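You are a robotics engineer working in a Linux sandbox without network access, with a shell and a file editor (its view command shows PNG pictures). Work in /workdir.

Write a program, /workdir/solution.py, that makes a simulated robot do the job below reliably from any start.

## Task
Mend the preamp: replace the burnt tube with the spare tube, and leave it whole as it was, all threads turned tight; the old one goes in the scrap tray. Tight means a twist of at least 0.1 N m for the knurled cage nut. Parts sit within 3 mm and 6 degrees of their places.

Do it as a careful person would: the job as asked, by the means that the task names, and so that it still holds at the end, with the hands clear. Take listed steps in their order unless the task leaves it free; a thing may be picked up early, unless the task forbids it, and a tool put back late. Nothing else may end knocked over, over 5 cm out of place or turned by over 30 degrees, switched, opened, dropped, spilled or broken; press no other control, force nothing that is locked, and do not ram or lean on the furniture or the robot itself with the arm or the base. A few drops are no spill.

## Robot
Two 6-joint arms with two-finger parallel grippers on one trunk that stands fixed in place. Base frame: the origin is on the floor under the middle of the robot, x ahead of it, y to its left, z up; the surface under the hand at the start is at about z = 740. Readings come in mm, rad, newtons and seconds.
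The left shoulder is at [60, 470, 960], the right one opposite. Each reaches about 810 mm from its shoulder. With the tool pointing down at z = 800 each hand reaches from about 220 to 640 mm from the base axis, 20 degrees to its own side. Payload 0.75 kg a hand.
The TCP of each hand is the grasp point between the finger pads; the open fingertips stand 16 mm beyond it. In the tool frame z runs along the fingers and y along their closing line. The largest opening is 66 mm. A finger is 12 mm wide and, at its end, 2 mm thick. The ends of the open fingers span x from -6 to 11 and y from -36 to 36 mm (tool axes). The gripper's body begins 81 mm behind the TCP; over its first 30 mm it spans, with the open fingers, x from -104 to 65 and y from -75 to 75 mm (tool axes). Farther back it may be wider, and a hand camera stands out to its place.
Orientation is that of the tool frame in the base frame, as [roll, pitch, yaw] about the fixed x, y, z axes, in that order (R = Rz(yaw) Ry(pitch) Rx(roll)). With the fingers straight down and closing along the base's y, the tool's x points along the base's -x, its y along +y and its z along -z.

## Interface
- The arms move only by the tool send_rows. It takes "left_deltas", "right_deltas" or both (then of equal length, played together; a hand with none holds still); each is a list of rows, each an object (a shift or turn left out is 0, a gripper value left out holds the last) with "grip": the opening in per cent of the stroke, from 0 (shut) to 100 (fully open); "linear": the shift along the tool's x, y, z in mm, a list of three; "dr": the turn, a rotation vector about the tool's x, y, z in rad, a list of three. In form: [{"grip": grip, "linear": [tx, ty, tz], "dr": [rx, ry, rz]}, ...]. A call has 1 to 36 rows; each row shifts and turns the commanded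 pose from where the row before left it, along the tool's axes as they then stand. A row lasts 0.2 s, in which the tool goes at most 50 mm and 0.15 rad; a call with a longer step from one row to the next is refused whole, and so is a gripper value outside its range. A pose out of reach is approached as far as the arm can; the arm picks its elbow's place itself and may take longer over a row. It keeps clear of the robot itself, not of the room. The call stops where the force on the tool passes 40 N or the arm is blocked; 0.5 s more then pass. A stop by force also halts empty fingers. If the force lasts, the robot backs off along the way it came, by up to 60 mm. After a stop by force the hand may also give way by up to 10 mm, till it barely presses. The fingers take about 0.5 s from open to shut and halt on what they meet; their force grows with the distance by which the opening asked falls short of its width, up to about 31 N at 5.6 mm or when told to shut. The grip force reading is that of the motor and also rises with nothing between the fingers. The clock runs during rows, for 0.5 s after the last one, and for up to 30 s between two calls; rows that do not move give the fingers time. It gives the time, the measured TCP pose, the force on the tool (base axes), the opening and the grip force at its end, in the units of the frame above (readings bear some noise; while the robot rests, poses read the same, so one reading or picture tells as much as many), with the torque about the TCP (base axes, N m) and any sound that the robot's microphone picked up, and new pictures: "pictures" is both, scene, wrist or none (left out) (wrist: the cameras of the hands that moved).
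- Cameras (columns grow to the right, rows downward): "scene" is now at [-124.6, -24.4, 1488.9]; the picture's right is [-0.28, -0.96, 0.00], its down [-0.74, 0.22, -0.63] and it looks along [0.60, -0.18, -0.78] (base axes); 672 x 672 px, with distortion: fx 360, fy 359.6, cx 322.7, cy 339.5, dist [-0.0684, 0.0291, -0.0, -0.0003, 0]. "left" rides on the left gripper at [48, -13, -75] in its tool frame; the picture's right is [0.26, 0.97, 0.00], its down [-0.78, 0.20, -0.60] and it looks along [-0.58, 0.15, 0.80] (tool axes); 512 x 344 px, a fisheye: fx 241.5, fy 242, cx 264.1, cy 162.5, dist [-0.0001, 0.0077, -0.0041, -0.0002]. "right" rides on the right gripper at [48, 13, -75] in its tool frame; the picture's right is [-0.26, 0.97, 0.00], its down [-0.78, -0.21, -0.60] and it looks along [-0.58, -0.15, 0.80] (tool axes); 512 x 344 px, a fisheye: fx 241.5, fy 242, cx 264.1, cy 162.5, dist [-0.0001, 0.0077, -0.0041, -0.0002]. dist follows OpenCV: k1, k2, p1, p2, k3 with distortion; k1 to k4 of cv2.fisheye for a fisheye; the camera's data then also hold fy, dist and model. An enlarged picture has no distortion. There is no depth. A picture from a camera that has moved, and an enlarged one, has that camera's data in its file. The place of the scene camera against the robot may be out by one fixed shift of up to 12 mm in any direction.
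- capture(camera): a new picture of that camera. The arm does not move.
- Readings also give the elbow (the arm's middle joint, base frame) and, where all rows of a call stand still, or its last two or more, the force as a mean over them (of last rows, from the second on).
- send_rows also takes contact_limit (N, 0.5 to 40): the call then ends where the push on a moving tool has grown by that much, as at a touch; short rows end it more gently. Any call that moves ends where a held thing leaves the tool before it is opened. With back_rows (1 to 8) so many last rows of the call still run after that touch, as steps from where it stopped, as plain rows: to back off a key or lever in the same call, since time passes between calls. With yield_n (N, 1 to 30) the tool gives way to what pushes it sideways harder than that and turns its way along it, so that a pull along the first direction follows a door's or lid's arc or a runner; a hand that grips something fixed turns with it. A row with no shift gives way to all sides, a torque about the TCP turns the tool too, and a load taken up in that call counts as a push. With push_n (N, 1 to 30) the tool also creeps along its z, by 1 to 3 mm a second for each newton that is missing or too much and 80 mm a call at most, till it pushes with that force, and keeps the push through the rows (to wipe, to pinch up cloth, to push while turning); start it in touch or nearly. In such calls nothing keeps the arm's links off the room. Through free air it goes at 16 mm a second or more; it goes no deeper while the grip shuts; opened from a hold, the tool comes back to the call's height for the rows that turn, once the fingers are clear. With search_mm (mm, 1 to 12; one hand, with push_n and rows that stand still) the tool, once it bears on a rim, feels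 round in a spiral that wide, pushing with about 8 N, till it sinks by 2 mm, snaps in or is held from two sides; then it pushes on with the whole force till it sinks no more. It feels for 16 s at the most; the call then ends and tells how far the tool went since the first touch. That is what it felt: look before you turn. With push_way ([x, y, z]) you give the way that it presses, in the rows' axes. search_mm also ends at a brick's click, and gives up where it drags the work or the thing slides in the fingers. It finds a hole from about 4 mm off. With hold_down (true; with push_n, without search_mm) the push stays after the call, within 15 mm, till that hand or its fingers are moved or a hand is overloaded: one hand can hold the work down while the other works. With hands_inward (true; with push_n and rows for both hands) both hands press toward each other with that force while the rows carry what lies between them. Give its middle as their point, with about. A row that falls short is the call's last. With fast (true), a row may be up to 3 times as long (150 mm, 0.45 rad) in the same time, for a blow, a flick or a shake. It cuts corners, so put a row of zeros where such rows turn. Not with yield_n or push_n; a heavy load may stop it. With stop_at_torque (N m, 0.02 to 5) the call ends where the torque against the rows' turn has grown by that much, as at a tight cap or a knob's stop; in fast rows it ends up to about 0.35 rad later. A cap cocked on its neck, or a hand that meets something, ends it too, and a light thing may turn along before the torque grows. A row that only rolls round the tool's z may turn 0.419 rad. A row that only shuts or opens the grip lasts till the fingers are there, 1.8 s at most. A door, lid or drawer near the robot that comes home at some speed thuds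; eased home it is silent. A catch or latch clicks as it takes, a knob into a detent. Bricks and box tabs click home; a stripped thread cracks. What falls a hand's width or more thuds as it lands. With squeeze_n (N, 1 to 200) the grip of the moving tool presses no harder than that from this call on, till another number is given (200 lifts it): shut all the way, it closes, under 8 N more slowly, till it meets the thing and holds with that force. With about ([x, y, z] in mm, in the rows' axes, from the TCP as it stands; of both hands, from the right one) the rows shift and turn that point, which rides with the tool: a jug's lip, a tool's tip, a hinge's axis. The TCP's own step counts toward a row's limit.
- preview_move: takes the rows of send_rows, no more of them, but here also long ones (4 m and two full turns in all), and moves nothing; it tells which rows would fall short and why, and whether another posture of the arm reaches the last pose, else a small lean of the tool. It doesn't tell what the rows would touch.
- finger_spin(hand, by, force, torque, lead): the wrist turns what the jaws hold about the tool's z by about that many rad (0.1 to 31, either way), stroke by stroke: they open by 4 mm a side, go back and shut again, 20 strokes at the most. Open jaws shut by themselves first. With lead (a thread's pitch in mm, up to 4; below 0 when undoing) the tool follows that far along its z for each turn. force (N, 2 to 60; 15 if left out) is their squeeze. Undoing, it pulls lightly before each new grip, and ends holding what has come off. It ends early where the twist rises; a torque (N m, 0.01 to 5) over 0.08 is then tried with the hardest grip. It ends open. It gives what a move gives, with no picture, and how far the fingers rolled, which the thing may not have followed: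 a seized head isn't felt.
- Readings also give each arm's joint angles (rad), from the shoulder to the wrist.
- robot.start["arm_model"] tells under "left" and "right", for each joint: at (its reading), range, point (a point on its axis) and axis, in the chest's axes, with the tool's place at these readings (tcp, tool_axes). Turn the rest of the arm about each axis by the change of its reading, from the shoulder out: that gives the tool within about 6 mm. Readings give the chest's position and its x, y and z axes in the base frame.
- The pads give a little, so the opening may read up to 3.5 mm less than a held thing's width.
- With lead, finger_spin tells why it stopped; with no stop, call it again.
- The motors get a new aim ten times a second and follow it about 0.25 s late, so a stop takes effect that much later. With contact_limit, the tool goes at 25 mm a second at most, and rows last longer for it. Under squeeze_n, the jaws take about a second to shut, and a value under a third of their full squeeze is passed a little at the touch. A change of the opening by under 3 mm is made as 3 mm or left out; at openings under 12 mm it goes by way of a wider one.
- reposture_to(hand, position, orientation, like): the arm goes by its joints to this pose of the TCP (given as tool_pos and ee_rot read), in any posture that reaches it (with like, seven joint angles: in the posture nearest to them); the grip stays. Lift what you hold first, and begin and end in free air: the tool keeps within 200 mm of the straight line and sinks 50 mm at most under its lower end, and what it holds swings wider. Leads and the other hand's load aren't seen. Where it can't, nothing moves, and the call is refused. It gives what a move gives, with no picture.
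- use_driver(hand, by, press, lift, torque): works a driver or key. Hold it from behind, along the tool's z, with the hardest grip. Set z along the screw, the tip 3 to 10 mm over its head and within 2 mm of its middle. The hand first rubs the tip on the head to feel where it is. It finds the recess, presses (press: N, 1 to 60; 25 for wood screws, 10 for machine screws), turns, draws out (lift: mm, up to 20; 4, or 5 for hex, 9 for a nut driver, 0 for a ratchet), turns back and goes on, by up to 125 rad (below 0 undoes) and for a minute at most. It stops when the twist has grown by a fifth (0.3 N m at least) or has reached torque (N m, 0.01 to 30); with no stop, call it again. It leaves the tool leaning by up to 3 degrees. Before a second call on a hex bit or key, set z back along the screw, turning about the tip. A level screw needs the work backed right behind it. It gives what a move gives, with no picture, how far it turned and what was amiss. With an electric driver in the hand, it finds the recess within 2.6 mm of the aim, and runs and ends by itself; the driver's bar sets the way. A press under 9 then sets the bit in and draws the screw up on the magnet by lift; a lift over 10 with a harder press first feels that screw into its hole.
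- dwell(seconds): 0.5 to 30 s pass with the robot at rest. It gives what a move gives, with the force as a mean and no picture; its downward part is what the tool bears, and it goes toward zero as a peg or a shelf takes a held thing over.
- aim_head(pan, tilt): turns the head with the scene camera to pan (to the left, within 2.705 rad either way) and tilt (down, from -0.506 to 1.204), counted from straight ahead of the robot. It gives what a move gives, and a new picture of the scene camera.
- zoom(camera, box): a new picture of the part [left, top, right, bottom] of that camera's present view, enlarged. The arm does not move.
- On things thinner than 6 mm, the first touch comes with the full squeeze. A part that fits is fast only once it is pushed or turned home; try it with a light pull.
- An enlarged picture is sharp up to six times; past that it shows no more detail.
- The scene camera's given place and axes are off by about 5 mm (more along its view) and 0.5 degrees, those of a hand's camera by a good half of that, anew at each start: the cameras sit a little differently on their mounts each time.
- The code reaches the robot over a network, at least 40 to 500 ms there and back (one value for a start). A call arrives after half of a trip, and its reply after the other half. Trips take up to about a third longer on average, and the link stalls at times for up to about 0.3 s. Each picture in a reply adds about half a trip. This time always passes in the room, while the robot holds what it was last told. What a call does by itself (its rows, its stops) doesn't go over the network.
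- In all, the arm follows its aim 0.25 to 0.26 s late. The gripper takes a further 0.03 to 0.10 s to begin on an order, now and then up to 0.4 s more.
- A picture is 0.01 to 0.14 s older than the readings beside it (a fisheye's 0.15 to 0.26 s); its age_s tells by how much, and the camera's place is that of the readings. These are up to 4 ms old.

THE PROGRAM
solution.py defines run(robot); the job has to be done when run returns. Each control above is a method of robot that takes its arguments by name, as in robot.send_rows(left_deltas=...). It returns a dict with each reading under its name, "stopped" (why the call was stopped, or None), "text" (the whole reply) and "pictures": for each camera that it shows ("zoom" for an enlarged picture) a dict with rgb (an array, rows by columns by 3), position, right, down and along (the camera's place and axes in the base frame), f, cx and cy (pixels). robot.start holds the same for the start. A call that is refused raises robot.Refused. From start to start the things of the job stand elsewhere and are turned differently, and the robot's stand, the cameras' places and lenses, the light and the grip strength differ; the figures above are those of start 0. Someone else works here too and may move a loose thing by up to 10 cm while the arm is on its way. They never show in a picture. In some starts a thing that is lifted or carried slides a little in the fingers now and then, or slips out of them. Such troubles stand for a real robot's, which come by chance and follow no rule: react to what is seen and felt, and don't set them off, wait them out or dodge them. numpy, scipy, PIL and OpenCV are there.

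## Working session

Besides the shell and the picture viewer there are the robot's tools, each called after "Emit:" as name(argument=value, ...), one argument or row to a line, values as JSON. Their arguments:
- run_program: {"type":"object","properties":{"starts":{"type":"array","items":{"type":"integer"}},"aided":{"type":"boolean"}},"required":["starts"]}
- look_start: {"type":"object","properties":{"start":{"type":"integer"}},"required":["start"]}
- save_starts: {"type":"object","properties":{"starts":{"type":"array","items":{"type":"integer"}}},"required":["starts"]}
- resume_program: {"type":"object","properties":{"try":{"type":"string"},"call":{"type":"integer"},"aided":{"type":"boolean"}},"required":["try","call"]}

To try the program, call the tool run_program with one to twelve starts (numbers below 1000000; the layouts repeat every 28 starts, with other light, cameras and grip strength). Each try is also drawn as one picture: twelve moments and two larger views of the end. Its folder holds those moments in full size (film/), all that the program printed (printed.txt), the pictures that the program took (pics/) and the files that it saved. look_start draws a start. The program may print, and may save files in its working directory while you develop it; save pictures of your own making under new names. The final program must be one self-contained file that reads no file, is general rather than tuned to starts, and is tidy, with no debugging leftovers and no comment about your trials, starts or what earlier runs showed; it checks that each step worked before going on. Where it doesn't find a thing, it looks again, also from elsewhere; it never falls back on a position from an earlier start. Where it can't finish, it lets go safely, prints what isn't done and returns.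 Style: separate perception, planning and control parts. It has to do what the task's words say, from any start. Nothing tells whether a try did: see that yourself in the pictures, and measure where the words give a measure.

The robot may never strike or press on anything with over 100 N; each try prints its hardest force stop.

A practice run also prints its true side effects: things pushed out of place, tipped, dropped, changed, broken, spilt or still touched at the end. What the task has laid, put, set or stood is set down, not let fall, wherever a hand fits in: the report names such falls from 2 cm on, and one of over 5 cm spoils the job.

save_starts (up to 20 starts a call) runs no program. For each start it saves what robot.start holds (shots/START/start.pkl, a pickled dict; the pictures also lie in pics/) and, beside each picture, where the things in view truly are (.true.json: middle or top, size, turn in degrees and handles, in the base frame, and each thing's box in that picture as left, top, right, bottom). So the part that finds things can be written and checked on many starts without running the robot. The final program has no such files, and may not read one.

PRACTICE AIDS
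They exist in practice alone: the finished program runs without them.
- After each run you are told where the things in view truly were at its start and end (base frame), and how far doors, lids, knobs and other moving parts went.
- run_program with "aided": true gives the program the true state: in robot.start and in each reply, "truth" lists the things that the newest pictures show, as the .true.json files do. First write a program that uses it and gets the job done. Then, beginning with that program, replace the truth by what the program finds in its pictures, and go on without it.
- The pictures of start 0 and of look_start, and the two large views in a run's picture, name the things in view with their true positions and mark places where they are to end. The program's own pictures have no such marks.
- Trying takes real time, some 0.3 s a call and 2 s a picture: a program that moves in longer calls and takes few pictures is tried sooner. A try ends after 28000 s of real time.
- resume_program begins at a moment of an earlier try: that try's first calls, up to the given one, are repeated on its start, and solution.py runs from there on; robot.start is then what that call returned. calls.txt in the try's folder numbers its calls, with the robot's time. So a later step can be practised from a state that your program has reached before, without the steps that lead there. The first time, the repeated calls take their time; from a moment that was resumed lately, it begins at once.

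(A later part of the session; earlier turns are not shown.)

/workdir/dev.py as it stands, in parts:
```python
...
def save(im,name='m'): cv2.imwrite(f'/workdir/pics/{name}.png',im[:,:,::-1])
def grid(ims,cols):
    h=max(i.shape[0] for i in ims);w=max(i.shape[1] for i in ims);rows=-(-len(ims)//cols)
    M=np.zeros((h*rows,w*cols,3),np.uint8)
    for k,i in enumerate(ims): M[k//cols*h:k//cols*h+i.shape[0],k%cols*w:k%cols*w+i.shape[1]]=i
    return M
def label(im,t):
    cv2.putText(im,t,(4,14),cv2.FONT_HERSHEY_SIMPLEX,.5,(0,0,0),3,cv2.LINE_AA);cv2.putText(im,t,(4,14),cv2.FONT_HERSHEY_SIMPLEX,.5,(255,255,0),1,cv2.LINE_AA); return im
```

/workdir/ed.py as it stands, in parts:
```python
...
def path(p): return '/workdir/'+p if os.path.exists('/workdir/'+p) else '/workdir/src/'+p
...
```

View /workdir/pics/m.png

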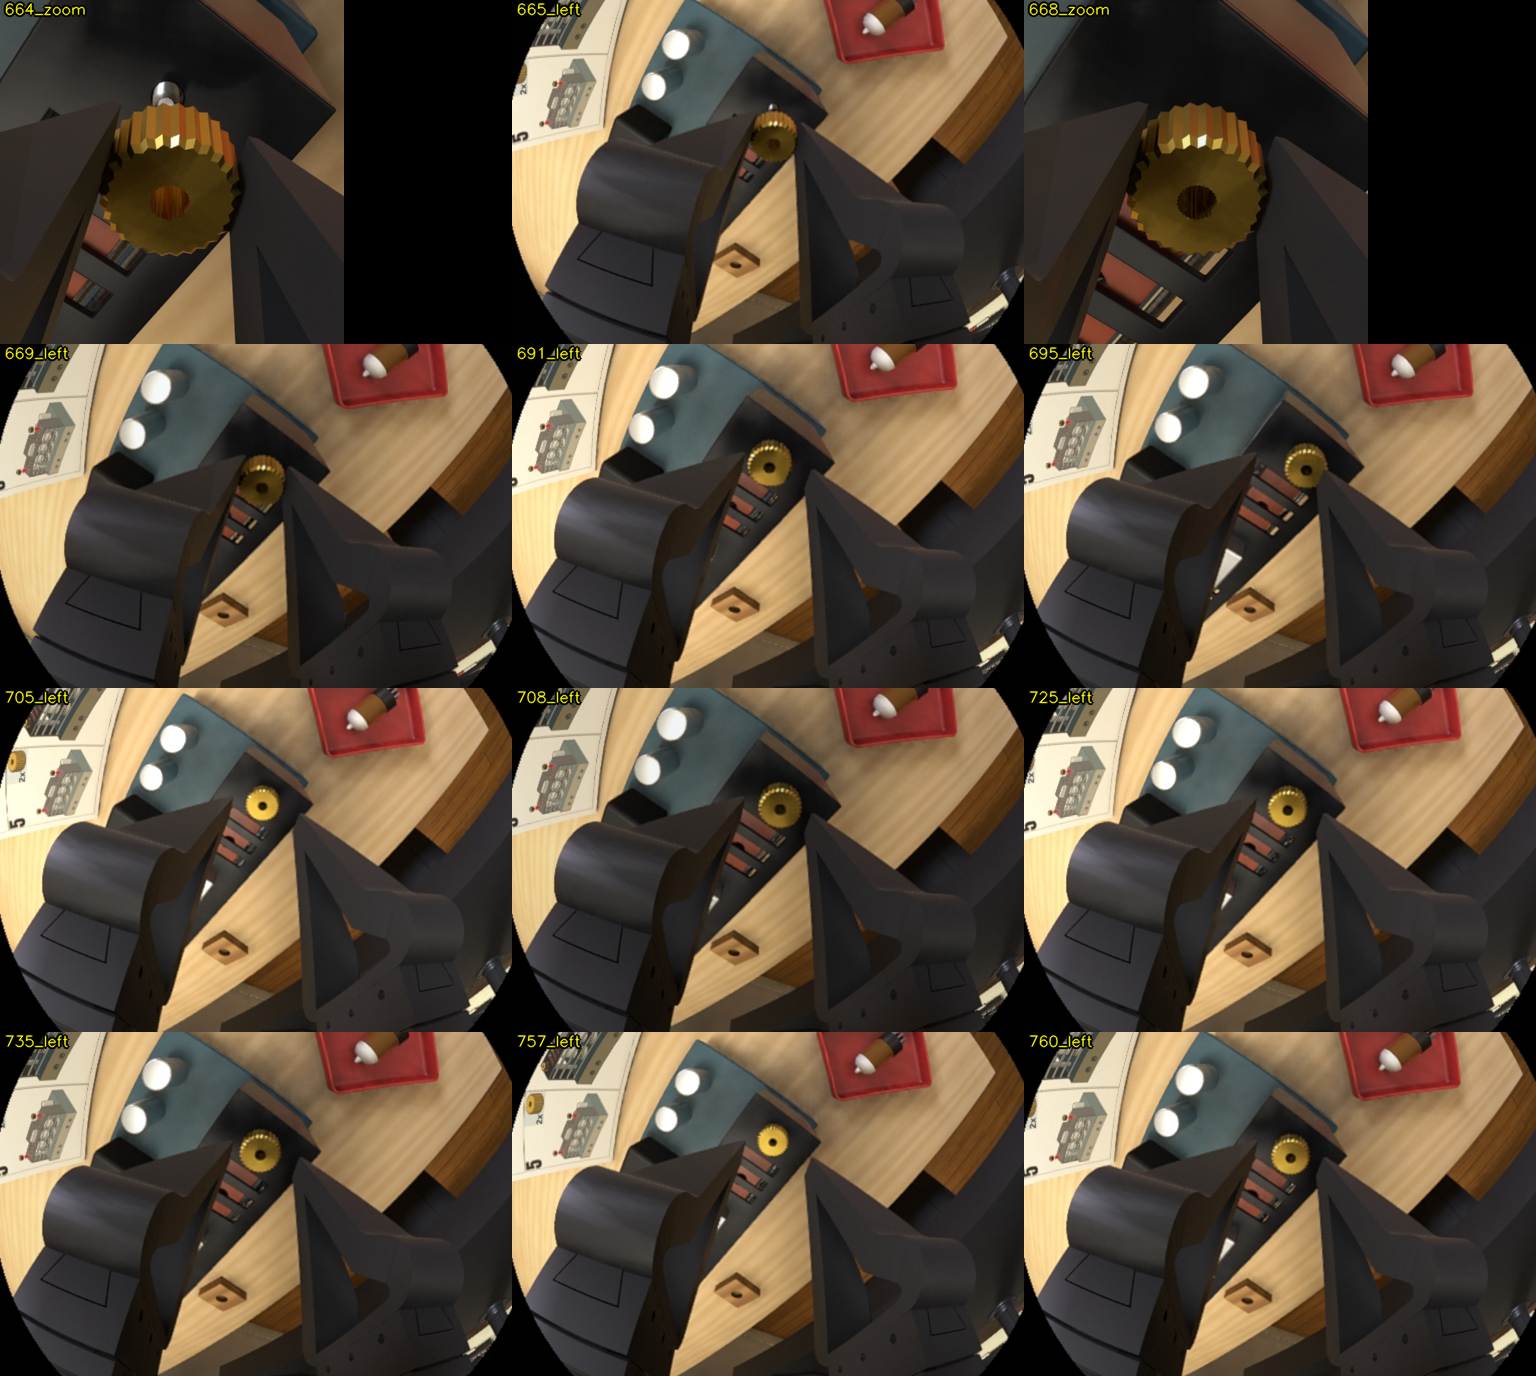

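Emit:
run_program(
  starts=[14,15,16,17,18,19,20,21,22,23,24,25],
)

```text
start 14: the program ran to its end; ended at 1284 s after 738 calls; force stops 1, the hardest at 40 N; side effects: none; picture: runs/050_start14/film.png
truly, at the start (base frame, mm): clamp bar middle [457.0, 110.0, 868.0], turned -90.0 degrees; tube cage middle [457.0, 110.0, 841.0], turned -90.0 degrees; left tube middle [457.0, 157.0, 830.0], turned -90.0 degrees; spare tube middle [419.0, 290.0, 754.0], turned 111.0 degrees; right tube middle [457.0, 63.0, 830.0], turned -90.0 degrees; knurled cage nut middle [457.0, 198.0, 881.0], turned -90.0 degrees; knurled cage nut middle [457.0, 22.0, 881.0], turned -90.0 degrees; burnt tube middle [457.0, 110.0, 830.0], turned -90.0 degrees; scrap tray top [416.0, -148.0, 744.0], turned -93.0 degrees; tube stand middle [311.0, 237.0, 749.0], turned -96.0 degrees; tube preamp middle [495.0, 110.0, 811.0], turned -90.0 degrees; scrap tray middle [416.0, -148.0, 753.0], turned -93.0 degrees
truly, at the end (base frame, mm): clamp bar middle [456.0, 110.0, 868.0], turned -90.0 degrees; tube cage middle [456.0, 111.0, 841.0], turned -90.0 degrees; left tube middle [457.0, 157.0, 830.0], turned -90.0 degrees; spare tube middle [456.0, 110.0, 830.0], turned 156.0 degrees; right tube middle [456.0, 63.0, 830.0], turned -90.0 degrees; knurled cage nut middle [457.0, 198.0, 881.0], turned -20.0 degrees; knurled cage nut middle [456.0, 22.0, 881.0], turned -176.0 degrees; burnt tube middle [417.0, -146.0, 758.0], turned 11.0 degrees; scrap tray top [412.0, -148.0, 744.0], turned -92.0 degrees
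The preamp is mended.

start 15: the program ran to its end; ended at 1027 s after 719 calls; force stops 0; side effects: none; picture: runs/050_start15/film.png
truly, at the start (base frame, mm): clamp bar middle [407.0, 10.0, 868.0], turned -90.0 degrees; tube cage middle [407.0, 10.0, 841.0], turned -90.0 degrees; left tube middle [407.0, 57.0, 830.0], turned -90.0 degrees; spare tube middle [303.0, 150.0, 754.0], turned -62.0 degrees; right tube middle [407.0, -37.0, 830.0], turned -90.0 degrees; knurled cage nut middle [407.0, 98.0, 881.0], turned -90.0 degrees; knurled cage nut middle [407.0, -78.0, 881.0], turned -90.0 degrees; burnt tube middle [407.0, 10.0, 830.0], turned -90.0 degrees; scrap tray top [557.0, -191.0, 744.0], turned -82.0 degrees; tube preamp middle [445.0, 10.0, 811.0], turned -90.0 degrees; tube stand middle [341.0, 272.0, 749.0], turned -53.0 degrees; preamp leaflet middle [690.0, 121.0, 873.0], turned -90.0 degrees; scrap tray middle [557.0, -191.0, 753.0], turned -82.0 degrees
truly, at the end (base frame, mm): clamp bar middle [406.0, 11.0, 868.0], turned -89.0 degrees; tube cage middle [406.0, 12.0, 841.0], turned -90.0 degrees; left tube middle [406.0, 58.0, 830.0], turned -90.0 degrees; spare tube middle [406.0, 11.0, 830.0], turned 155.0 degrees; right tube middle [406.0, -36.0, 830.0], turned -90.0 degrees; knurled cage nut middle [406.0, 99.0, 881.0], turned -36.0 degrees; knurled cage nut middle [406.0, -77.0, 881.0], turned -43.0 degrees; burnt tube middle [557.0, -205.0, 758.0], turned -14.0 degrees; scrap tray top [557.0, -191.0, 744.0], turned -82.0 degrees; purple t-shirt middle [442.0, 684.0, 766.0], its own corners (two of the hem, then the upper outer ends) [[460.0, 676.0, 741.0], [426.0, 735.0, 741.0], [404.0, 771.0, 745.0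], [508.0, 611.0, 741.0]], the middle of its top edge [442.0, 799.0, 741.0], 24% lying open; tube stand middle [341.0, 272.0, 749.0], turned -53.0 degrees
Setback while trying to fit the clamp bar: the clamp bar is not where it was.
The preamp is mended.

start 16: the program ran to its end; ended at 1256 s after 701 calls; force stops 0; side effects: none; picture: runs/050_start16/film.png
truly, at the start (base frame, mm): clamp bar middle [457.0, 110.0, 868.0], turned -90.0 degrees; tube cage middle [457.0, 110.0, 841.0], turned -90.0 degrees; left tube middle [457.0, 157.0, 830.0], turned -90.0 degrees; spare tube middle [300.0, 55.0, 754.0], turned -72.0 degrees; right tube middle [457.0, 63.0, 830.0], turned -90.0 degrees; knurled cage nut middle [457.0, 198.0, 881.0], turned -90.0 degrees; knurled cage nut middle [457.0, 22.0, 881.0], turned -90.0 degrees; burnt tube middle [457.0, 110.0, 830.0], turned -90.0 degrees; scrap tray top [406.0, -138.0, 744.0], turned -94.0 degrees; scrap tray middle [406.0, -138.0, 753.0], turned -94.0 degrees; tube stand middle [448.0, 320.0, 749.0], turned -97.0 degrees; tube preamp middle [495.0, 110.0, 811.0], turned -90.0 degrees
truly, at the end (base frame, mm): clamp bar middle [456.0, 110.0, 868.0], turned -90.0 degrees; tube cage middle [456.0, 110.0, 841.0], turned -90.0 degrees; left tube middle [456.0, 157.0, 830.0], turned -90.0 degrees; spare tube middle [456.0, 110.0, 830.0], turned 154.0 degrees; right tube middle [456.0, 63.0, 830.0], turned -90.0 degrees; knurled cage nut middle [457.0, 198.0, 881.0], turned -3.0 degrees; knurled cage nut middle [456.0, 22.0, 881.0], turned -20.0 degrees; burnt tube middle [414.0, -139.0, 758.0], turned 31.0 degrees; scrap tray top [407.0, -138.0, 744.0], turned -94.0 degrees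; tube stand middle [448.0, 320.0, 749.0], turned -97.0 degrees
The preamp is mended.

start 17: the program ran to its end; ended at 1036 s after 677 calls; force stops 0; side effects: none; picture: runs/050_start17/film.png
truly, at the start (base frame, mm): clamp bar middle [407.0, -40.0, 868.0], turned -90.0 degrees; tube cage middle [407.0, -40.0, 841.0], turned -90.0 degrees; left tube middle [407.0, 7.0, 830.0], turned -90.0 degrees; spare tube middle [500.0, 149.0, 754.0], turned 136.0 degrees; right tube middle [407.0, -87.0, 830.0], turned -90.0 degrees; knurled cage nut middle [407.0, 48.0, 881.0], turned -90.0 degrees; knurled cage nut middle [407.0, -128.0, 881.0], turned -90.0 degrees; burnt tube middle [407.0, -40.0, 830.0], turned -90.0 degrees; scrap tray top [483.0, -304.0, 744.0], turned -96.0 degrees; tube stand middle [343.0, 133.0, 749.0], turned -126.0 degrees; tube preamp middle [445.0, -40.0, 811.0], turned -90.0 degrees; scrap tray middle [483.0, -304.0, 753.0], turned -96.0 degrees; preamp leaflet middle [723.0, -49.0, 873.0], turned -107.0 degrees
truly, at the end (base frame, mm): clamp bar middle [406.0, -40.0, 868.0], turned -90.0 degrees; tube cage middle [406.0, -40.0, 841.0], turned -90.0 degrees; left tube middle [406.0, 7.0, 830.0], turned -90.0 degrees; spare tube middle [406.0, -40.0, 830.0], turned 160.0 degrees; right tube middle [406.0, -87.0, 830.0], turned -90.0 degrees; knurled cage nut middle [407.0, 48.0, 881.0], turned -28.0 degrees; knurled cage nut middle [406.0, -128.0, 881.0], turned 148.0 degrees; burnt tube middle [491.0, -300.0, 758.0], turned -10.0 degrees; scrap tray top [483.0, -304.0, 744.0], turned -96.0 degrees; purple t-shirt middle [442.0, 634.0, 766.0], its own corners (two of the hem, then the upper outer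 ends) [[460.0, 626.0, 741.0], [426.0, 685.0, 741.0], [404.0, 721.0, 745.0], [508.0, 561.0, 741.0]], the middle of its top edge [442.0, 749.0, 741.0], 24% lying open
The preamp is mended.

start 18: the program ran to its end; ended at 1133 s after 763 calls; force stops 0; side effects: none; picture: runs/050_start18/film.png
truly, at the start (base frame, mm): clamp bar middle [407.0, 10.0, 868.0], turned -90.0 degrees; tube cage middle [407.0, 10.0, 841.0], turned -90.0 degrees; left tube middle [407.0, 57.0, 830.0], turned -90.0 degrees; spare tube middle [290.0, 90.0, 754.0], turned 25.0 degrees; right tube middle [407.0, -37.0, 830.0], turned -90.0 degrees; knurled cage nut middle [407.0, 98.0, 881.0], turned -90.0 degrees; knurled cage nut middle [407.0, -78.0, 881.0], turned -90.0 degrees; burnt tube middle [407.0, 10.0, 830.0], turned -90.0 degrees; scrap tray top [443.0, -256.0, 744.0], turned -115.0 degrees; scrap tray middle [443.0, -256.0, 753.0], turned -115.0 degrees; tube preamp middle [445.0, 10.0, 811.0], turned -90.0 degrees; tube stand middle [378.0, 208.0, 749.0], turned -77.0 degrees; preamp leaflet middle [702.0, -19.0, 873.0], turned -74.0 degrees
truly, at the end (base frame, mm): clamp bar middle [406.0, 10.0, 868.0], turned -90.0 degrees; tube cage middle [407.0, 9.0, 841.0], turned -90.0 degrees; left tube middle [406.0, 57.0, 830.0], turned -90.0 degrees; spare tube middle [406.0, 10.0, 830.0], turned 145.0 degrees; right tube middle [406.0, -37.0, 830.0], turned -90.0 degrees; knurled cage nut middle [406.0, 98.0, 881.0], turned 73.0 degrees; knurled cage nut middle [406.0, -78.0, 881.0], turned -41.0 degrees; burnt tube middle [449.0, -250.0, 758.0], turned -20.0 degrees; scrap tray top [443.0, -256.0, 744.0], turned -115.0 degrees; purple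 t-shirt middle [442.0, 684.0, 766.0], its own corners (two of the hem, then the upper outer ends) [[460.0, 676.0, 741.0], [426.0, 735.0, 741.0], [404.0, 771.0, 745.0], [508.0, 611.0, 741.0]], the middle of its top edge [442.0, 799.0, 741.0], 24% lying open
The preamp is mended.

start 19: the program ran to its end; ended at 1307 s after 774 calls; force stops 0; side effects: none; picture: runs/050_start19/film.png
truly, at the start (base frame, mm): clamp bar middle [457.0, 160.0, 868.0], turned -90.0 degrees; tube cage middle [457.0, 160.0, 841.0], turned -90.0 degrees; left tube middle [457.0, 207.0, 830.0], turned -90.0 degrees; spare tube middle [467.0, 464.0, 754.0], turned -97.0 degrees; right tube middle [457.0, 113.0, 830.0], turned -90.0 degrees; knurled cage nut middle [457.0, 248.0, 881.0], turned -90.0 degrees; knurled cage nut middle [457.0, 72.0, 881.0], turned -90.0 degrees; burnt tube middle [457.0, 160.0, 830.0], turned -90.0 degrees; scrap tray top [440.0, -87.0, 744.0], turned -81.0 degrees; scrap tray middle [440.0, -87.0, 753.0], turned -81.0 degrees; tube preamp middle [495.0, 160.0, 811.0], turned -90.0 degrees; tube stand middle [342.0, 325.0, 749.0], turned -128.0 degrees
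truly, at the end (base frame, mm): clamp bar middle [452.0, 163.0, 868.0], turned -92.0 degrees; tube cage middle [452.0, 163.0, 841.0], turned -92.0 degrees; left tube middle [455.0, 210.0, 830.0], turned -92.0 degrees; spare tube middle [453.0, 163.0, 830.0], turned 168.0 degrees; right tube middle [451.0, 116.0, 830.0], turned -92.0 degrees; knurled cage nut middle [456.0, 251.0, 881.0], turned -73.0 degrees; knurled cage nut middle [450.0, 75.0, 881.0], turned 30.0 degrees; burnt tube middle [450.0, -99.0, 758.0], turned 10.0 degrees; scrap tray top [440.0, -87.0, 744.0], turned -81.0 degrees; tube stand middle [342.0, 325.0, 749.0], turned -128.0 degrees
The preamp is mended.

start 20: the program ran to its end; ended at 1184 s after 764 calls; force stops 1, the hardest at 40 N; side effects: none; picture: runs/050_start20/film.png
truly, at the start (base frame, mm): clamp bar middle [407.0, 60.0, 868.0], turned -90.0 degrees; tube cage middle [407.0, 60.0, 841.0], turned -90.0 degrees; left tube middle [407.0, 107.0, 830.0], turned -90.0 degrees; spare tube middle [464.0, 242.0, 754.0], turned -26.0 degrees; right tube middle [407.0, 13.0, 830.0], turned -90.0 degrees; knurled cage nut middle [407.0, 148.0, 881.0], turned -90.0 degrees; knurled cage nut middle [407.0, -28.0, 881.0], turned -90.0 degrees; burnt tube middle [407.0, 60.0, 830.0], turned -90.0 degrees; scrap tray top [372.0, -146.0, 744.0], turned -98.0 degrees; tube stand middle [291.0, 193.0, 749.0], turned -66.0 degrees; scrap tray middle [372.0, -146.0, 753.0], turned -98.0 degrees; tube preamp middle [445.0, 60.0, 811.0], turned -90.0 degrees; preamp leaflet middle [699.0, -12.0, 873.0], turned -105.0 degrees
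truly, at the end (base frame, mm): clamp bar middle [407.0, 61.0, 868.0], turned -90.0 degrees; tube cage middle [407.0, 61.0, 841.0], turned -90.0 degrees; left tube middle [407.0, 108.0, 830.0], turned -90.0 degrees; spare tube middle [407.0, 61.0, 830.0], turned 168.0 degrees; right tube middle [407.0, 14.0, 830.0], turned -90.0 degrees; knurled cage nut middle [408.0, 149.0, 881.0], turned 136.0 degrees; knurled cage nut middle [407.0, -27.0, 881.0], turned -58.0 degrees; burnt tube middle [368.0, -139.0, 758.0], turned -170.0 degrees; scrap tray top [372.0, -146.0, 744.0], turned -98.0 degrees; purple t-shirt middle [442.0, 734.0, 766.0], its own corners (two of the hem, then the upper outer ends) [[460.0, 726.0, 741.0], [426.0, 785.0, 741.0], [404.0, 821.0, 745.0], [508.0, 661.0, 741.0]], the middle of its top edge [442.0, 849.0, 741.0], 24% lying open
The preamp is mended.

start 21: the program ran to its end; ended at 1170 s after 749 calls; force stops 0; side effects: none; picture: runs/050_start21/film.png
truly, at the start (base frame, mm): clamp bar middle [507.0, 160.0, 868.0], turned -90.0 degrees; tube cage middle [507.0, 160.0, 841.0], turned -90.0 degrees; left tube middle [507.0, 207.0, 830.0], turned -90.0 degrees; spare tube middle [493.0, 346.0, 754.0], turned 71.0 degrees; right tube middle [507.0, 113.0, 830.0], turned -90.0 degrees; knurled cage nut middle [507.0, 248.0, 881.0], turned -90.0 degrees; knurled cage nut middle [507.0, 72.0, 881.0], turned -90.0 degrees; burnt tube middle [507.0, 160.0, 830.0], turned -90.0 degrees; scrap tray top [550.0, -93.0, 744.0], turned -97.0 degrees; tube stand middle [364.0, 317.0, 749.0], turned -111.0 degrees; tube preamp middle [545.0, 160.0, 811.0], turned -90.0 degrees; scrap tray middle [550.0, -93.0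, 753.0], turned -97.0 degrees
truly, at the end (base frame, mm): clamp bar middle [504.0, 161.0, 868.0], turned -91.0 degrees; tube cage middle [504.0, 161.0, 841.0], turned -91.0 degrees; left tube middle [505.0, 208.0, 830.0], turned -91.0 degrees; spare tube middle [505.0, 161.0, 830.0], turned 154.0 degrees; right tube middle [504.0, 114.0, 830.0], turned -91.0 degrees; knurled cage nut middle [506.0, 249.0, 881.0], turned -66.0 degrees; knurled cage nut middle [503.0, 73.0, 881.0], turned -17.0 degrees; burnt tube middle [555.0, -83.0, 758.0], turned 156.0 degrees; scrap tray top [550.0, -93.0, 744.0], turned -97.0 degrees; tube stand middle [364.0, 317.0, 749.0], turned -111.0 degrees
The preamp is mended.

start 22: the program ran to its end; ended at 1919 s after 1209 calls; force stops 0; side effects: none; picture: runs/050_start22/film.png
truly, at the start (base frame, mm): clamp bar middle [407.0, 60.0, 868.0], turned -90.0 degrees; tube cage middle [407.0, 60.0, 841.0], turned -90.0 degrees; left tube middle [407.0, 107.0, 830.0], turned -90.0 degrees; spare tube middle [292.0, 197.0, 754.0], turned -48.0 degrees; right tube middle [407.0, 13.0, 830.0], turned -90.0 degrees; knurled cage nut middle [407.0, 148.0, 881.0], turned -90.0 degrees; knurled cage nut middle [407.0, -28.0, 881.0], turned -90.0 degrees; burnt tube middle [407.0, 60.0, 830.0], turned -90.0 degrees; scrap tray top [427.0, -158.0, 744.0], turned -84.0 degrees; scrap tray middle [427.0, -158.0, 753.0], turned -84.0 degrees; tube preamp middle [445.0, 60.0, 811.0], turned -90.0 degrees; tube stand middle [396.0, 325.0, 749.0], turned -63.0 degrees; preamp leaflet middle [695.0, 98.0, 873.0], turned -93.0 degrees
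truly, at the end (base frame, mm): clamp bar middle [407.0, 60.0, 868.0], turned -90.0 degrees; tube cage middle [406.0, 61.0, 841.0], turned -91.0 degrees; left tube middle [407.0, 107.0, 830.0], turned -90.0 degrees; spare tube middle [406.0, 60.0, 830.0], turned 165.0 degrees; right tube middle [406.0, 13.0, 830.0], turned -90.0 degrees; knurled cage nut middle [407.0, 148.0, 881.0], turned -33.0 degrees; knurled cage nut middle [406.0, -28.0, 881.0], turned -23.0 degrees; burnt tube middle [423.0, -152.0, 758.0], turned -168.0 degrees; scrap tray top [427.0, -158.0, 744.0], turned -84.0 degrees; purple t-shirt middle [443.0, 734.0, 765.0], its own corners (two of the hem, then the upper outer ends) [[460.0, 726.0, 741.0], [426.0, 785.0, 741.0], [404.0, 821.0, 745.0], [508.0, 661.0, 741.0]], the middle of its top edge [442.0, 849.0, 741.0], 24% lying open; tube stand middle [396.0, 325.0, 749.0], turned -63.0 degrees
Setback while trying to screw the left nut tight: the thread of the left nut does not take.
Setback while trying to screw the right nut tight: the right nut is not where it was.
Setback while trying to screw the right nut tight: the right nut has slipped out of the fingers.
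Setback while trying to screw the right nut tight: the right nut has slipped out of the fingers.
Setback while trying to screw the right nut tight: the thread of the right nut does not take.
Setback while trying to screw the right nut tight: the thread of the right nut does not take.
Setback while trying to screw the right nut tight: the thread of the right nut does not take.
The preamp is mended.

start 23: the program ran to its end; ended at 1239 s after 871 calls; force stops 1, the hardest at 40 N; side effects: none; picture: runs/050_start23/film.png
truly, at the start (base frame, mm): clamp bar middle [407.0, 60.0, 868.0], turned -90.0 degrees; tube cage middle [407.0, 60.0, 841.0], turned -90.0 degrees; left tube middle [407.0, 107.0, 830.0], turned -90.0 degrees; spare tube middle [471.0, 243.0, 754.0], turned -115.0 degrees; right tube middle [407.0, 13.0, 830.0], turned -90.0 degrees; knurled cage nut middle [407.0, 148.0, 881.0], turned -90.0 degrees; knurled cage nut middle [407.0, -28.0, 881.0], turned -90.0 degrees; burnt tube middle [407.0, 60.0, 830.0], turned -90.0 degrees; scrap tray top [412.0, -162.0, 744.0], turned 30.0 degrees; tube preamp middle [445.0, 60.0, 811.0], turned -90.0 degrees; tube stand middle [323.0, 282.0, 749.0], turned -81.0 degrees; scrap tray middle [412.0, -162.0, 753.0], turned 30.0 degrees; preamp leaflet middle [732.0, 146.0, 873.0], turned -106.0 degrees
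truly, at the end (base frame, mm): clamp bar middle [407.0, 60.0, 868.0], turned -90.0 degrees; tube cage middle [407.0, 62.0, 841.0], turned -90.0 degrees; left tube middle [406.0, 108.0, 830.0], turned -90.0 degrees; spare tube middle [406.0, 61.0, 830.0], turned 151.0 degrees; right tube middle [406.0, 14.0, 830.0], turned -90.0 degrees; knurled cage nut middle [407.0, 149.0, 881.0], turned -28.0 degrees; knurled cage nut middle [406.0, -27.0, 881.0], turned 15.0 degrees; burnt tube middle [419.0, -167.0, 758.0], turned -96.0 degrees; scrap tray top [412.0, -162.0, 744.0], turned 30.0 degrees; purple t-shirt middle [442.0, 734.0, 766.0], its own corners (two of the hem, then the upper outer ends) [[460.0, 726.0, 741.0], [426.0, 785.0, 741.0], [404.0, 821.0, 745.0], [508.0, 661.0, 741.0]], the middle of its top edge [442.0, 849.0, 741.0], 24% lying open; tube stand middle [323.0, 282.0, 749.0], turned -81.0 degrees
Setback while trying to fit the spare tube: the spare tube does not go home.
The preamp is mended.

start 24: the program ran to its end; ended at 1663 s after 1009 calls; force stops 0; side effects: none; picture: runs/050_start24/film.png
truly, at the start (base frame, mm): clamp bar middle [407.0, -40.0, 868.0], turned -90.0 degrees; tube cage middle [407.0, -40.0, 841.0], turned -90.0 degrees; left tube middle [407.0, 7.0, 830.0], turned -90.0 degrees; spare tube middle [314.0, 225.0, 754.0], turned -60.0 degrees; right tube middle [407.0, -87.0, 830.0], turned -90.0 degrees; knurled cage nut middle [407.0, 48.0, 881.0], turned -90.0 degrees; knurled cage nut middle [407.0, -128.0, 881.0], turned -90.0 degrees; burnt tube middle [407.0, -40.0, 830.0], turned -90.0 degrees; scrap tray top [398.0, -252.0, 744.0], turned -59.0 degrees; tube stand middle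 [288.0, 74.0, 749.0], turned -88.0 degrees; scrap tray middle [398.0, -252.0, 753.0], turned -59.0 degrees; tube preamp middle [445.0, -40.0, 811.0], turned -90.0 degrees; preamp leaflet middle [729.0, 75.0, 873.0], turned -108.0 degrees
truly, at the end (base frame, mm): clamp bar middle [407.0, -40.0, 868.0], turned -91.0 degrees; tube cage middle [407.0, -39.0, 841.0], turned -91.0 degrees; left tube middle [407.0, 8.0, 830.0], turned -90.0 degrees; spare tube middle [407.0, -39.0, 830.0], turned 161.0 degrees; right tube middle [406.0, -86.0, 830.0], turned -90.0 degrees; knurled cage nut middle [407.0, 49.0, 881.0], turned -50.0 degrees; knurled cage nut middle [406.0, -127.0, 881.0], turned -39.0 degrees; burnt tube middle [399.0, -242.0, 758.0], turned 27.0 degrees; scrap tray top [398.0, -252.0, 744.0], turned -59.0 degrees; purple t-shirt middle [442.0, 634.0, 766.0], its own corners (two of the hem, then the upper outer ends) [[460.0, 626.0, 741.0], [426.0, 685.0, 741.0], [404.0, 721.0, 745.0], [508.0, 561.0, 741.0]], the middle of its top edge [442.0, 749.0, 741.0], 24% lying open
Setback while trying to screw the left nut tight: the left nut has slipped out of the fingers.
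Setback while trying to screw the left nut tight: the thread of the left nut does not take.
Setback while trying to screw the left nut tight: the thread of the left nut does not take.
Setback while trying to screw the left nut tight: the thread of the left nut does not take.
The preamp is mended.

start 25: the program ran to its end; ended at 1303 s after 773 calls; force stops 0; side effects: none; picture: runs/050_start25/film.png
truly, at the start (base frame, mm): clamp bar middle [407.0, 60.0, 868.0], turned -90.0 degrees; tube cage middle [407.0, 60.0, 841.0], turned -90.0 degrees; left tube middle [407.0, 107.0, 830.0], turned -90.0 degrees; spare tube middle [295.0, 371.0, 754.0], turned 21.0 degrees; right tube middle [407.0, 13.0, 830.0], turned -90.0 degrees; knurled cage nut middle [407.0, 148.0, 881.0], turned -90.0 degrees; knurled cage nut middle [407.0, -28.0, 881.0], turned -90.0 degrees; burnt tube middle [407.0, 60.0, 830.0], turned -90.0 degrees; scrap tray top [383.0, -164.0, 744.0], turned -83.0 degrees; tube preamp middle [445.0, 60.0, 811.0], turned -90.0 degrees; tube stand middle [352.0, 246.0, 749.0], turned -110.0 degrees; scrap tray middle [383.0, -164.0, 753.0], turned -83.0 degrees
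truly, at the end (base frame, mm): clamp bar middle [406.0, 61.0, 868.0], turned -91.0 degrees; tube cage middle [406.0, 61.0, 841.0], turned -91.0 degrees; left tube middle [407.0, 108.0, 830.0], turned -91.0 degrees; spare tube middle [406.0, 61.0, 830.0], turned 162.0 degrees; right tube middle [405.0, 14.0, 830.0], turned -91.0 degrees; knurled cage nut middle [407.0, 149.0, 881.0], turned -25.0 degrees; knurled cage nut middle [405.0, -27.0, 881.0], turned 84.0 degrees; burnt tube middle [378.0, -158.0, 758.0], turned -155.0 degrees; scrap tray top [383.0, -164.0, 744.0], turned -83.0 degrees; purple t-shirt middle [442.0, 734.0, 766.0], its own corners (two of the hem, then the upper outer ends) [[460.0, 726.0, 741.0], [426.0, 785.0, 741.0], [404.0, 821.0, 745.0], [508.0, 661.0, 741.0]], the middle of its top edge [442.0, 849.0, 741.0], 24% lying open
Setback while trying to fit the clamp bar: the clamp bar is not where it was.
The preamp is mended.
```

```bash
cd /workdir && cp solution.py solution_ok1.py && ls runs/050_start19/film && python - <<'EOF'
from dev import *
ims=[]
for s in range(14,26):
    d=f'runs/050_start{s}/pics/'
    f=sorted(glob.glob(d+'*_left.png')+glob.glob(d+'*_right.png'),key=lambda p:int(os.path.basename(p).split('_')[0]))[-1]
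    ims.append(label(cv2.imread(f)[:,:,::-1].copy(),f'{s} '+os.path.basename(f)))
save(grid(ims,3),'m')
EOF
```

```text
00_0s.png
01_31s.png
02_97s.png
03_155s.png
04_231s.png
05_357s.png
06_497s.png
07_596s.png
08_717s.png
09_867s.png
10_1112s.png
11_1307s.png
```

View /workdir/pics/m.png

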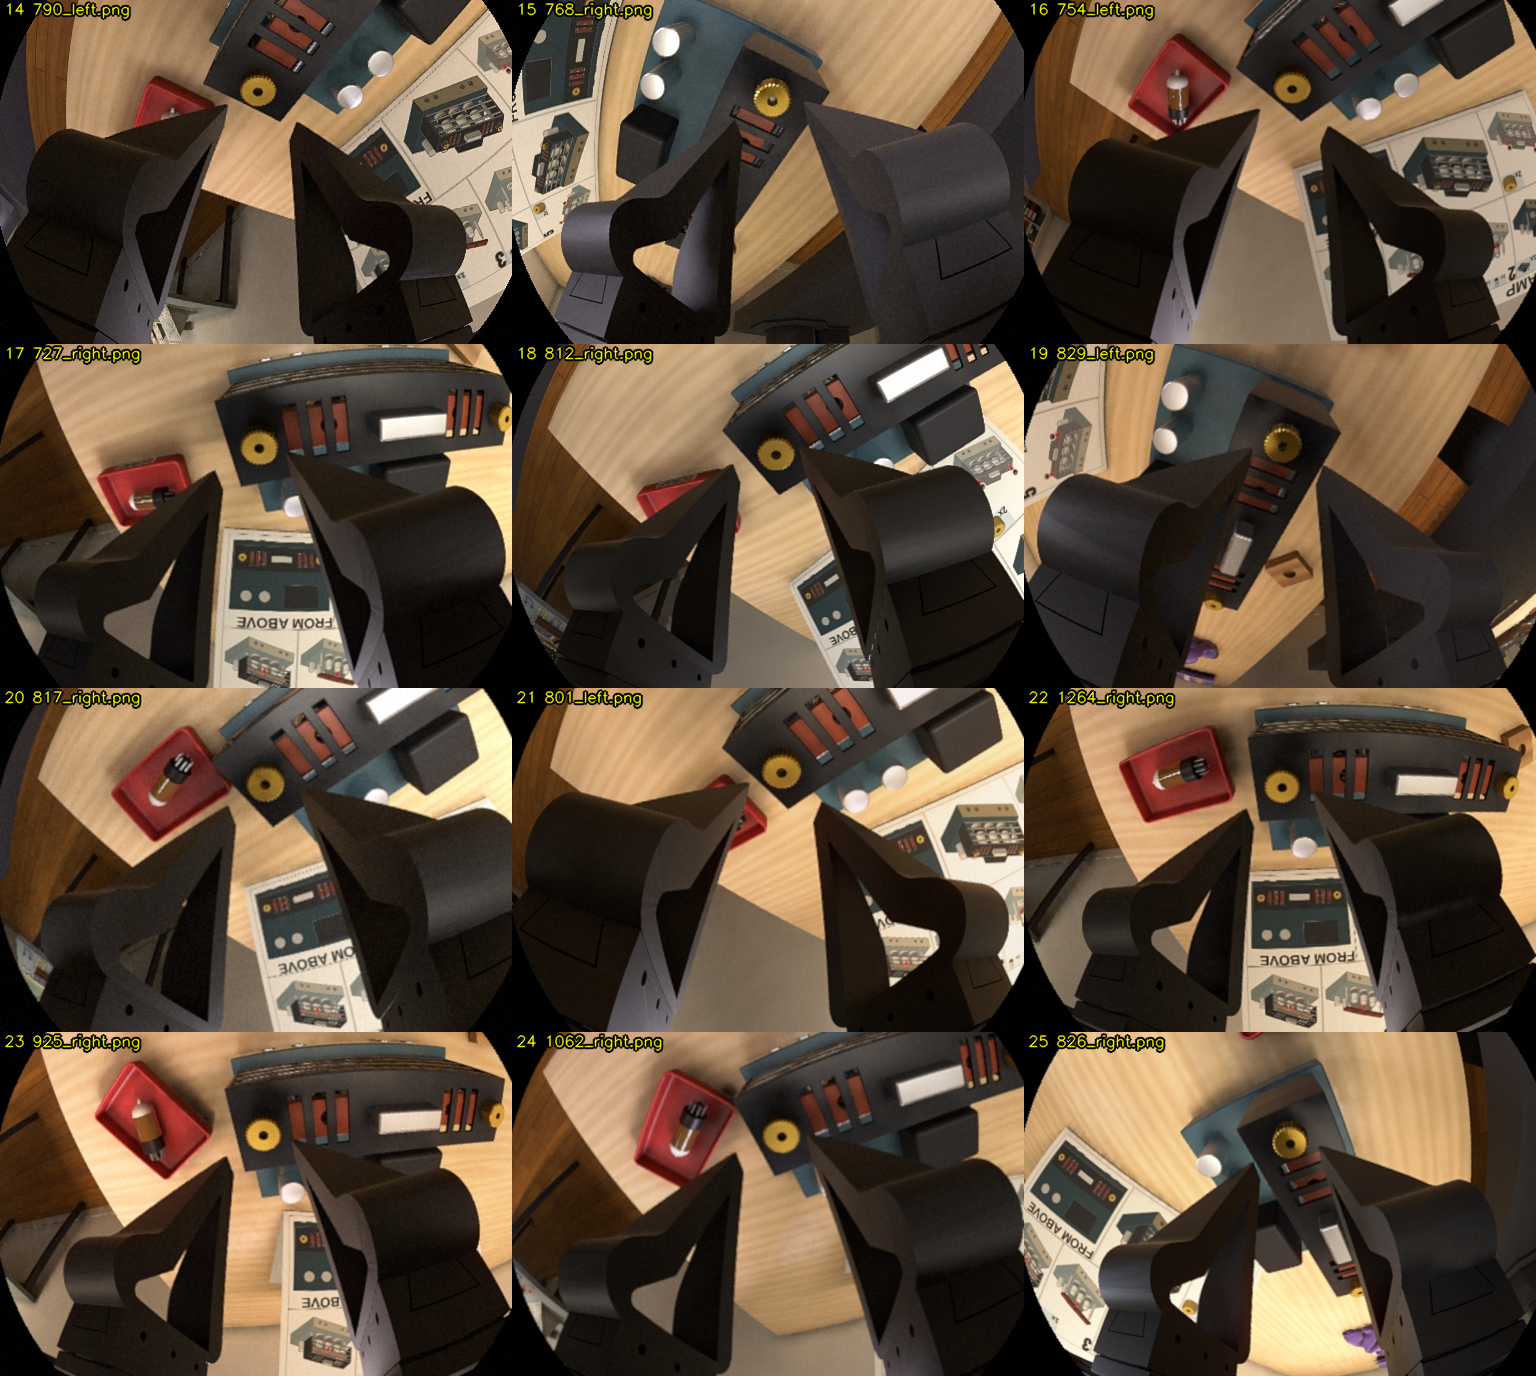

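View /workdir/runs/050_start19/film.png

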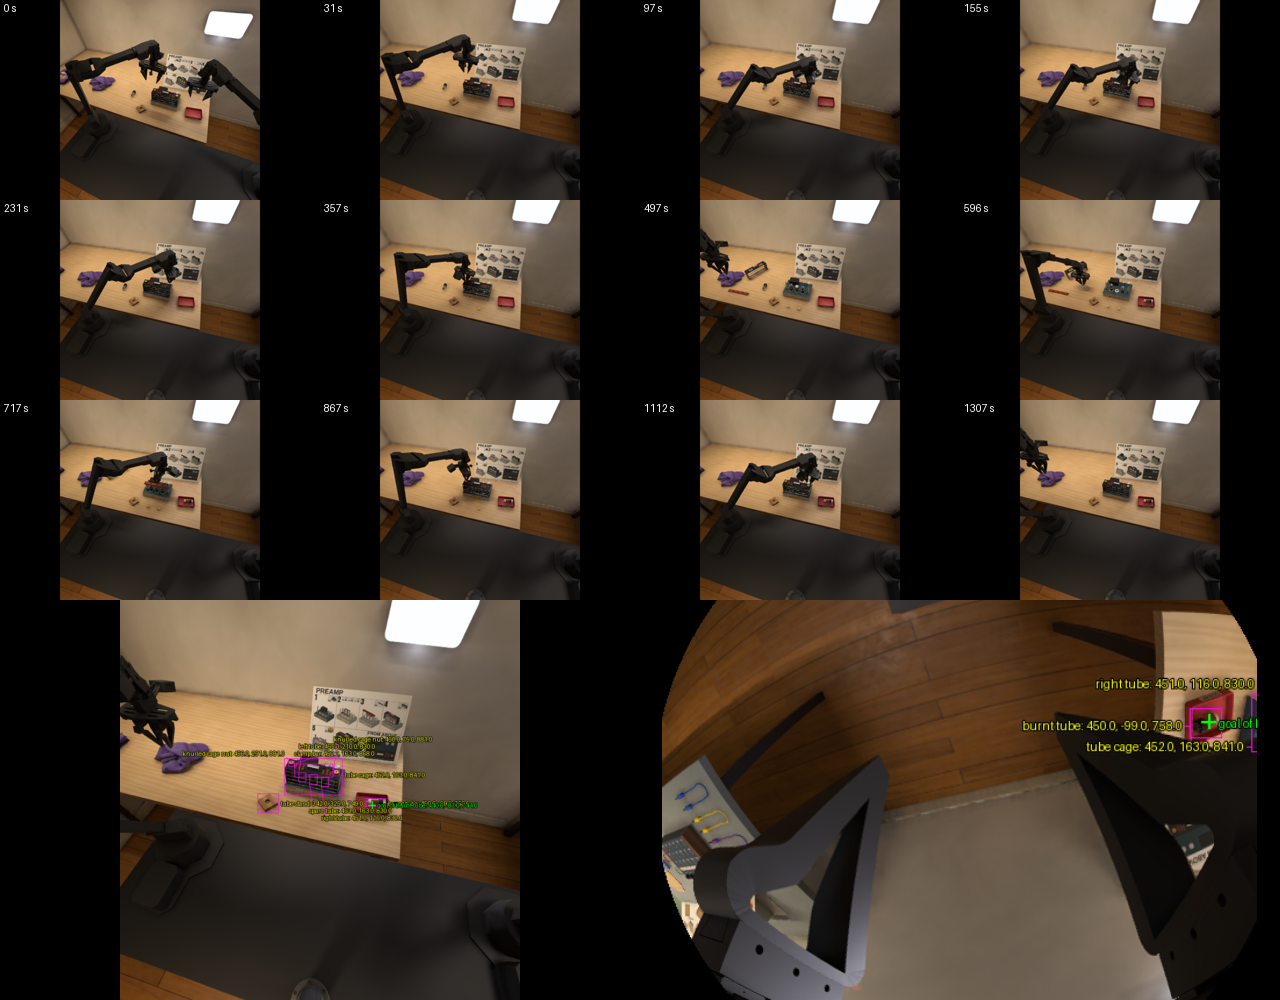

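```bash
cd /workdir && cat > mont2.py <<'EOF'
from dev import *
def mont(run,lo,hi,kinds=('zoom',),cols=8,h=190,step=1):
    d=f'runs/{run}/pics/'
    fs=sorted(glob.glob(d+'*.png'),key=lambda p:int(os.path.basename(p).split('_')[0]))
    fs=[f for f in fs if lo<=int(os.path.basename(f).split('_')[0])<=hi and any(k in f for k in kinds)][::step]
    ims=[]
    for f in fs:
        im=cv2.imread(f)[:,:,::-1]; s=min(h/im.shape[0],h*(1.49 if 'left' in kinds or 'right' in kinds else 1)/im.shape[1]); ims.append(label(cv2.resize(im,None,fx=s,fy=s,interpolation=cv2.INTER_AREA).copy(),os.path.basename(f)[:-4]))
    save(grid(ims,cols),'m'); print(len(ims))
if __name__=='__main__':
    a=sys.argv; mont(a[1],int(a[2]),int(a[3]),tuple(a[4].split(',')),int(a[5]),int(a[6]),int(a[7]) if len(a)>7 else 1)
EOF
python mont2.py 050_start22 500 1100 zoom 11 140
```

```text
71
```

View /workdir/pics/m.png

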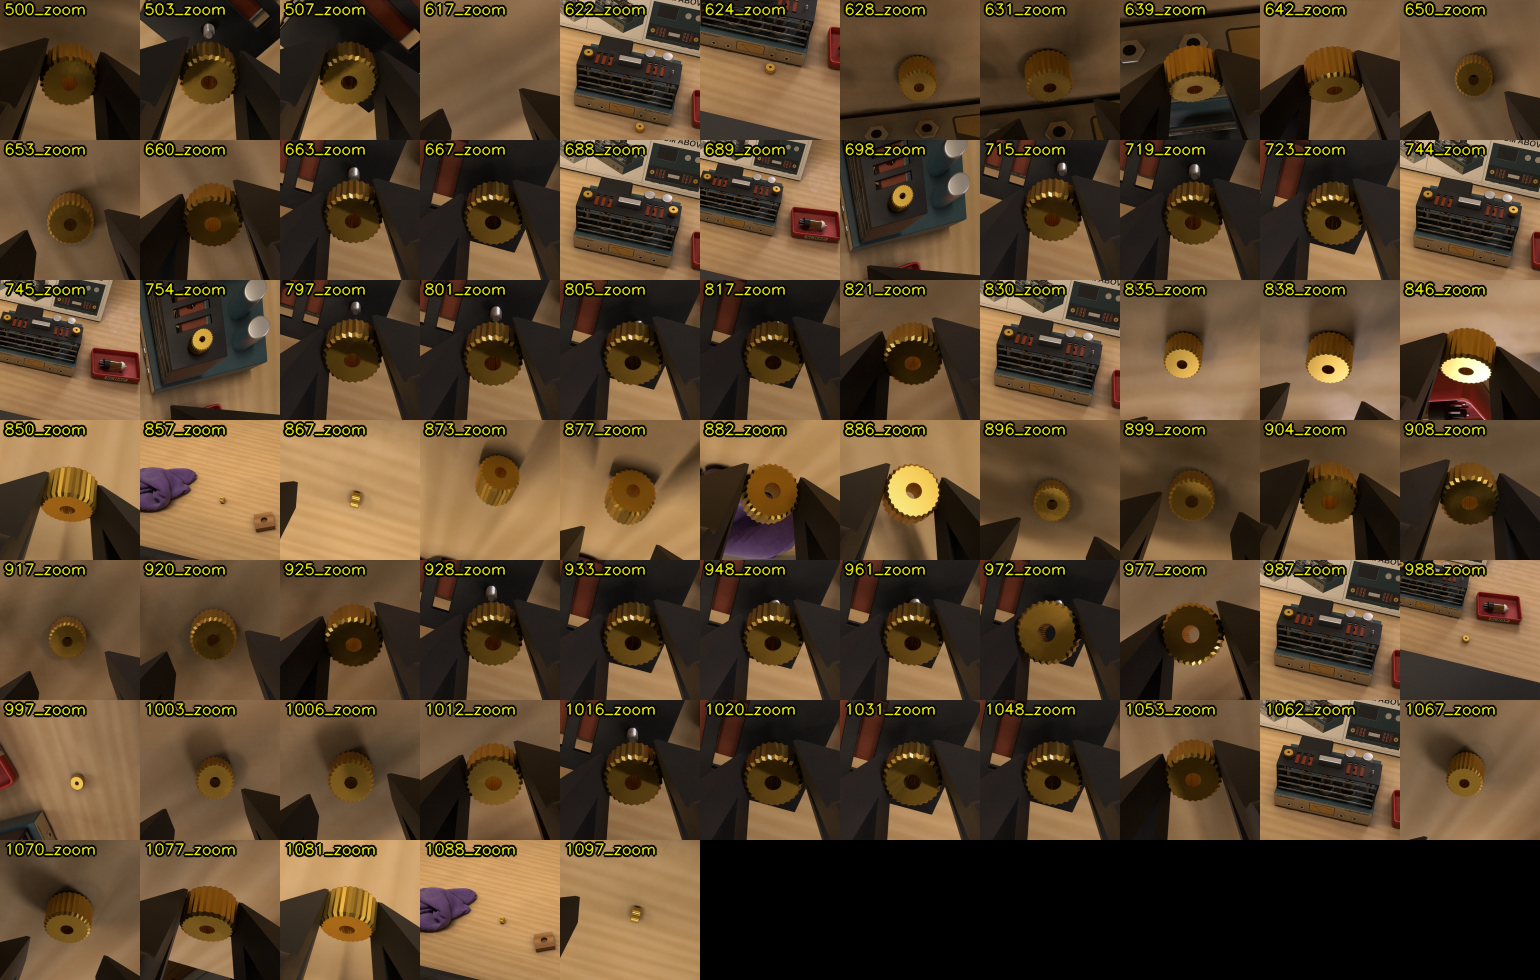

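```bash
cd /workdir && cp solution_dev.py solution.py && cat solution.py && cat l.sh c.sh
```

```text
import sys; sys.path.insert(0,'/workdir')
from devrun import go
def run(robot): go(robot)
#!/bin/bash
# l.sh RUN from to [pattern to drop]
f=$(ls runs/$1*/log.txt 2>/dev/null || ls runs/$1*/printed.txt)
awk -v a=$2 -v b=$3 '{ if (match($0,/#[0-9]+/)) n=substr($0,RSTART+1,RLENGTH-1)+0; if (n>=a && n<=b) print }' $f | grep -vE "CHECKPOINT|${4:-zzzz}" | sed 's/; the commanded pose is now the measured one//; s/ (the readings are from after the stop)//; s/  */ /g' | cut -c1-${W:-200}
#!/bin/bash
# c.sh RUN [drop-regex] [width]
grep -vE "CHECKPOINT|${2:-zzzz}" runs/$1*/log.txt | sed 's/; the commanded pose is now the measured one//; s/ (the readings are from after the stop)//; s/  */ /g' | cut -c1-${3:-170}
```

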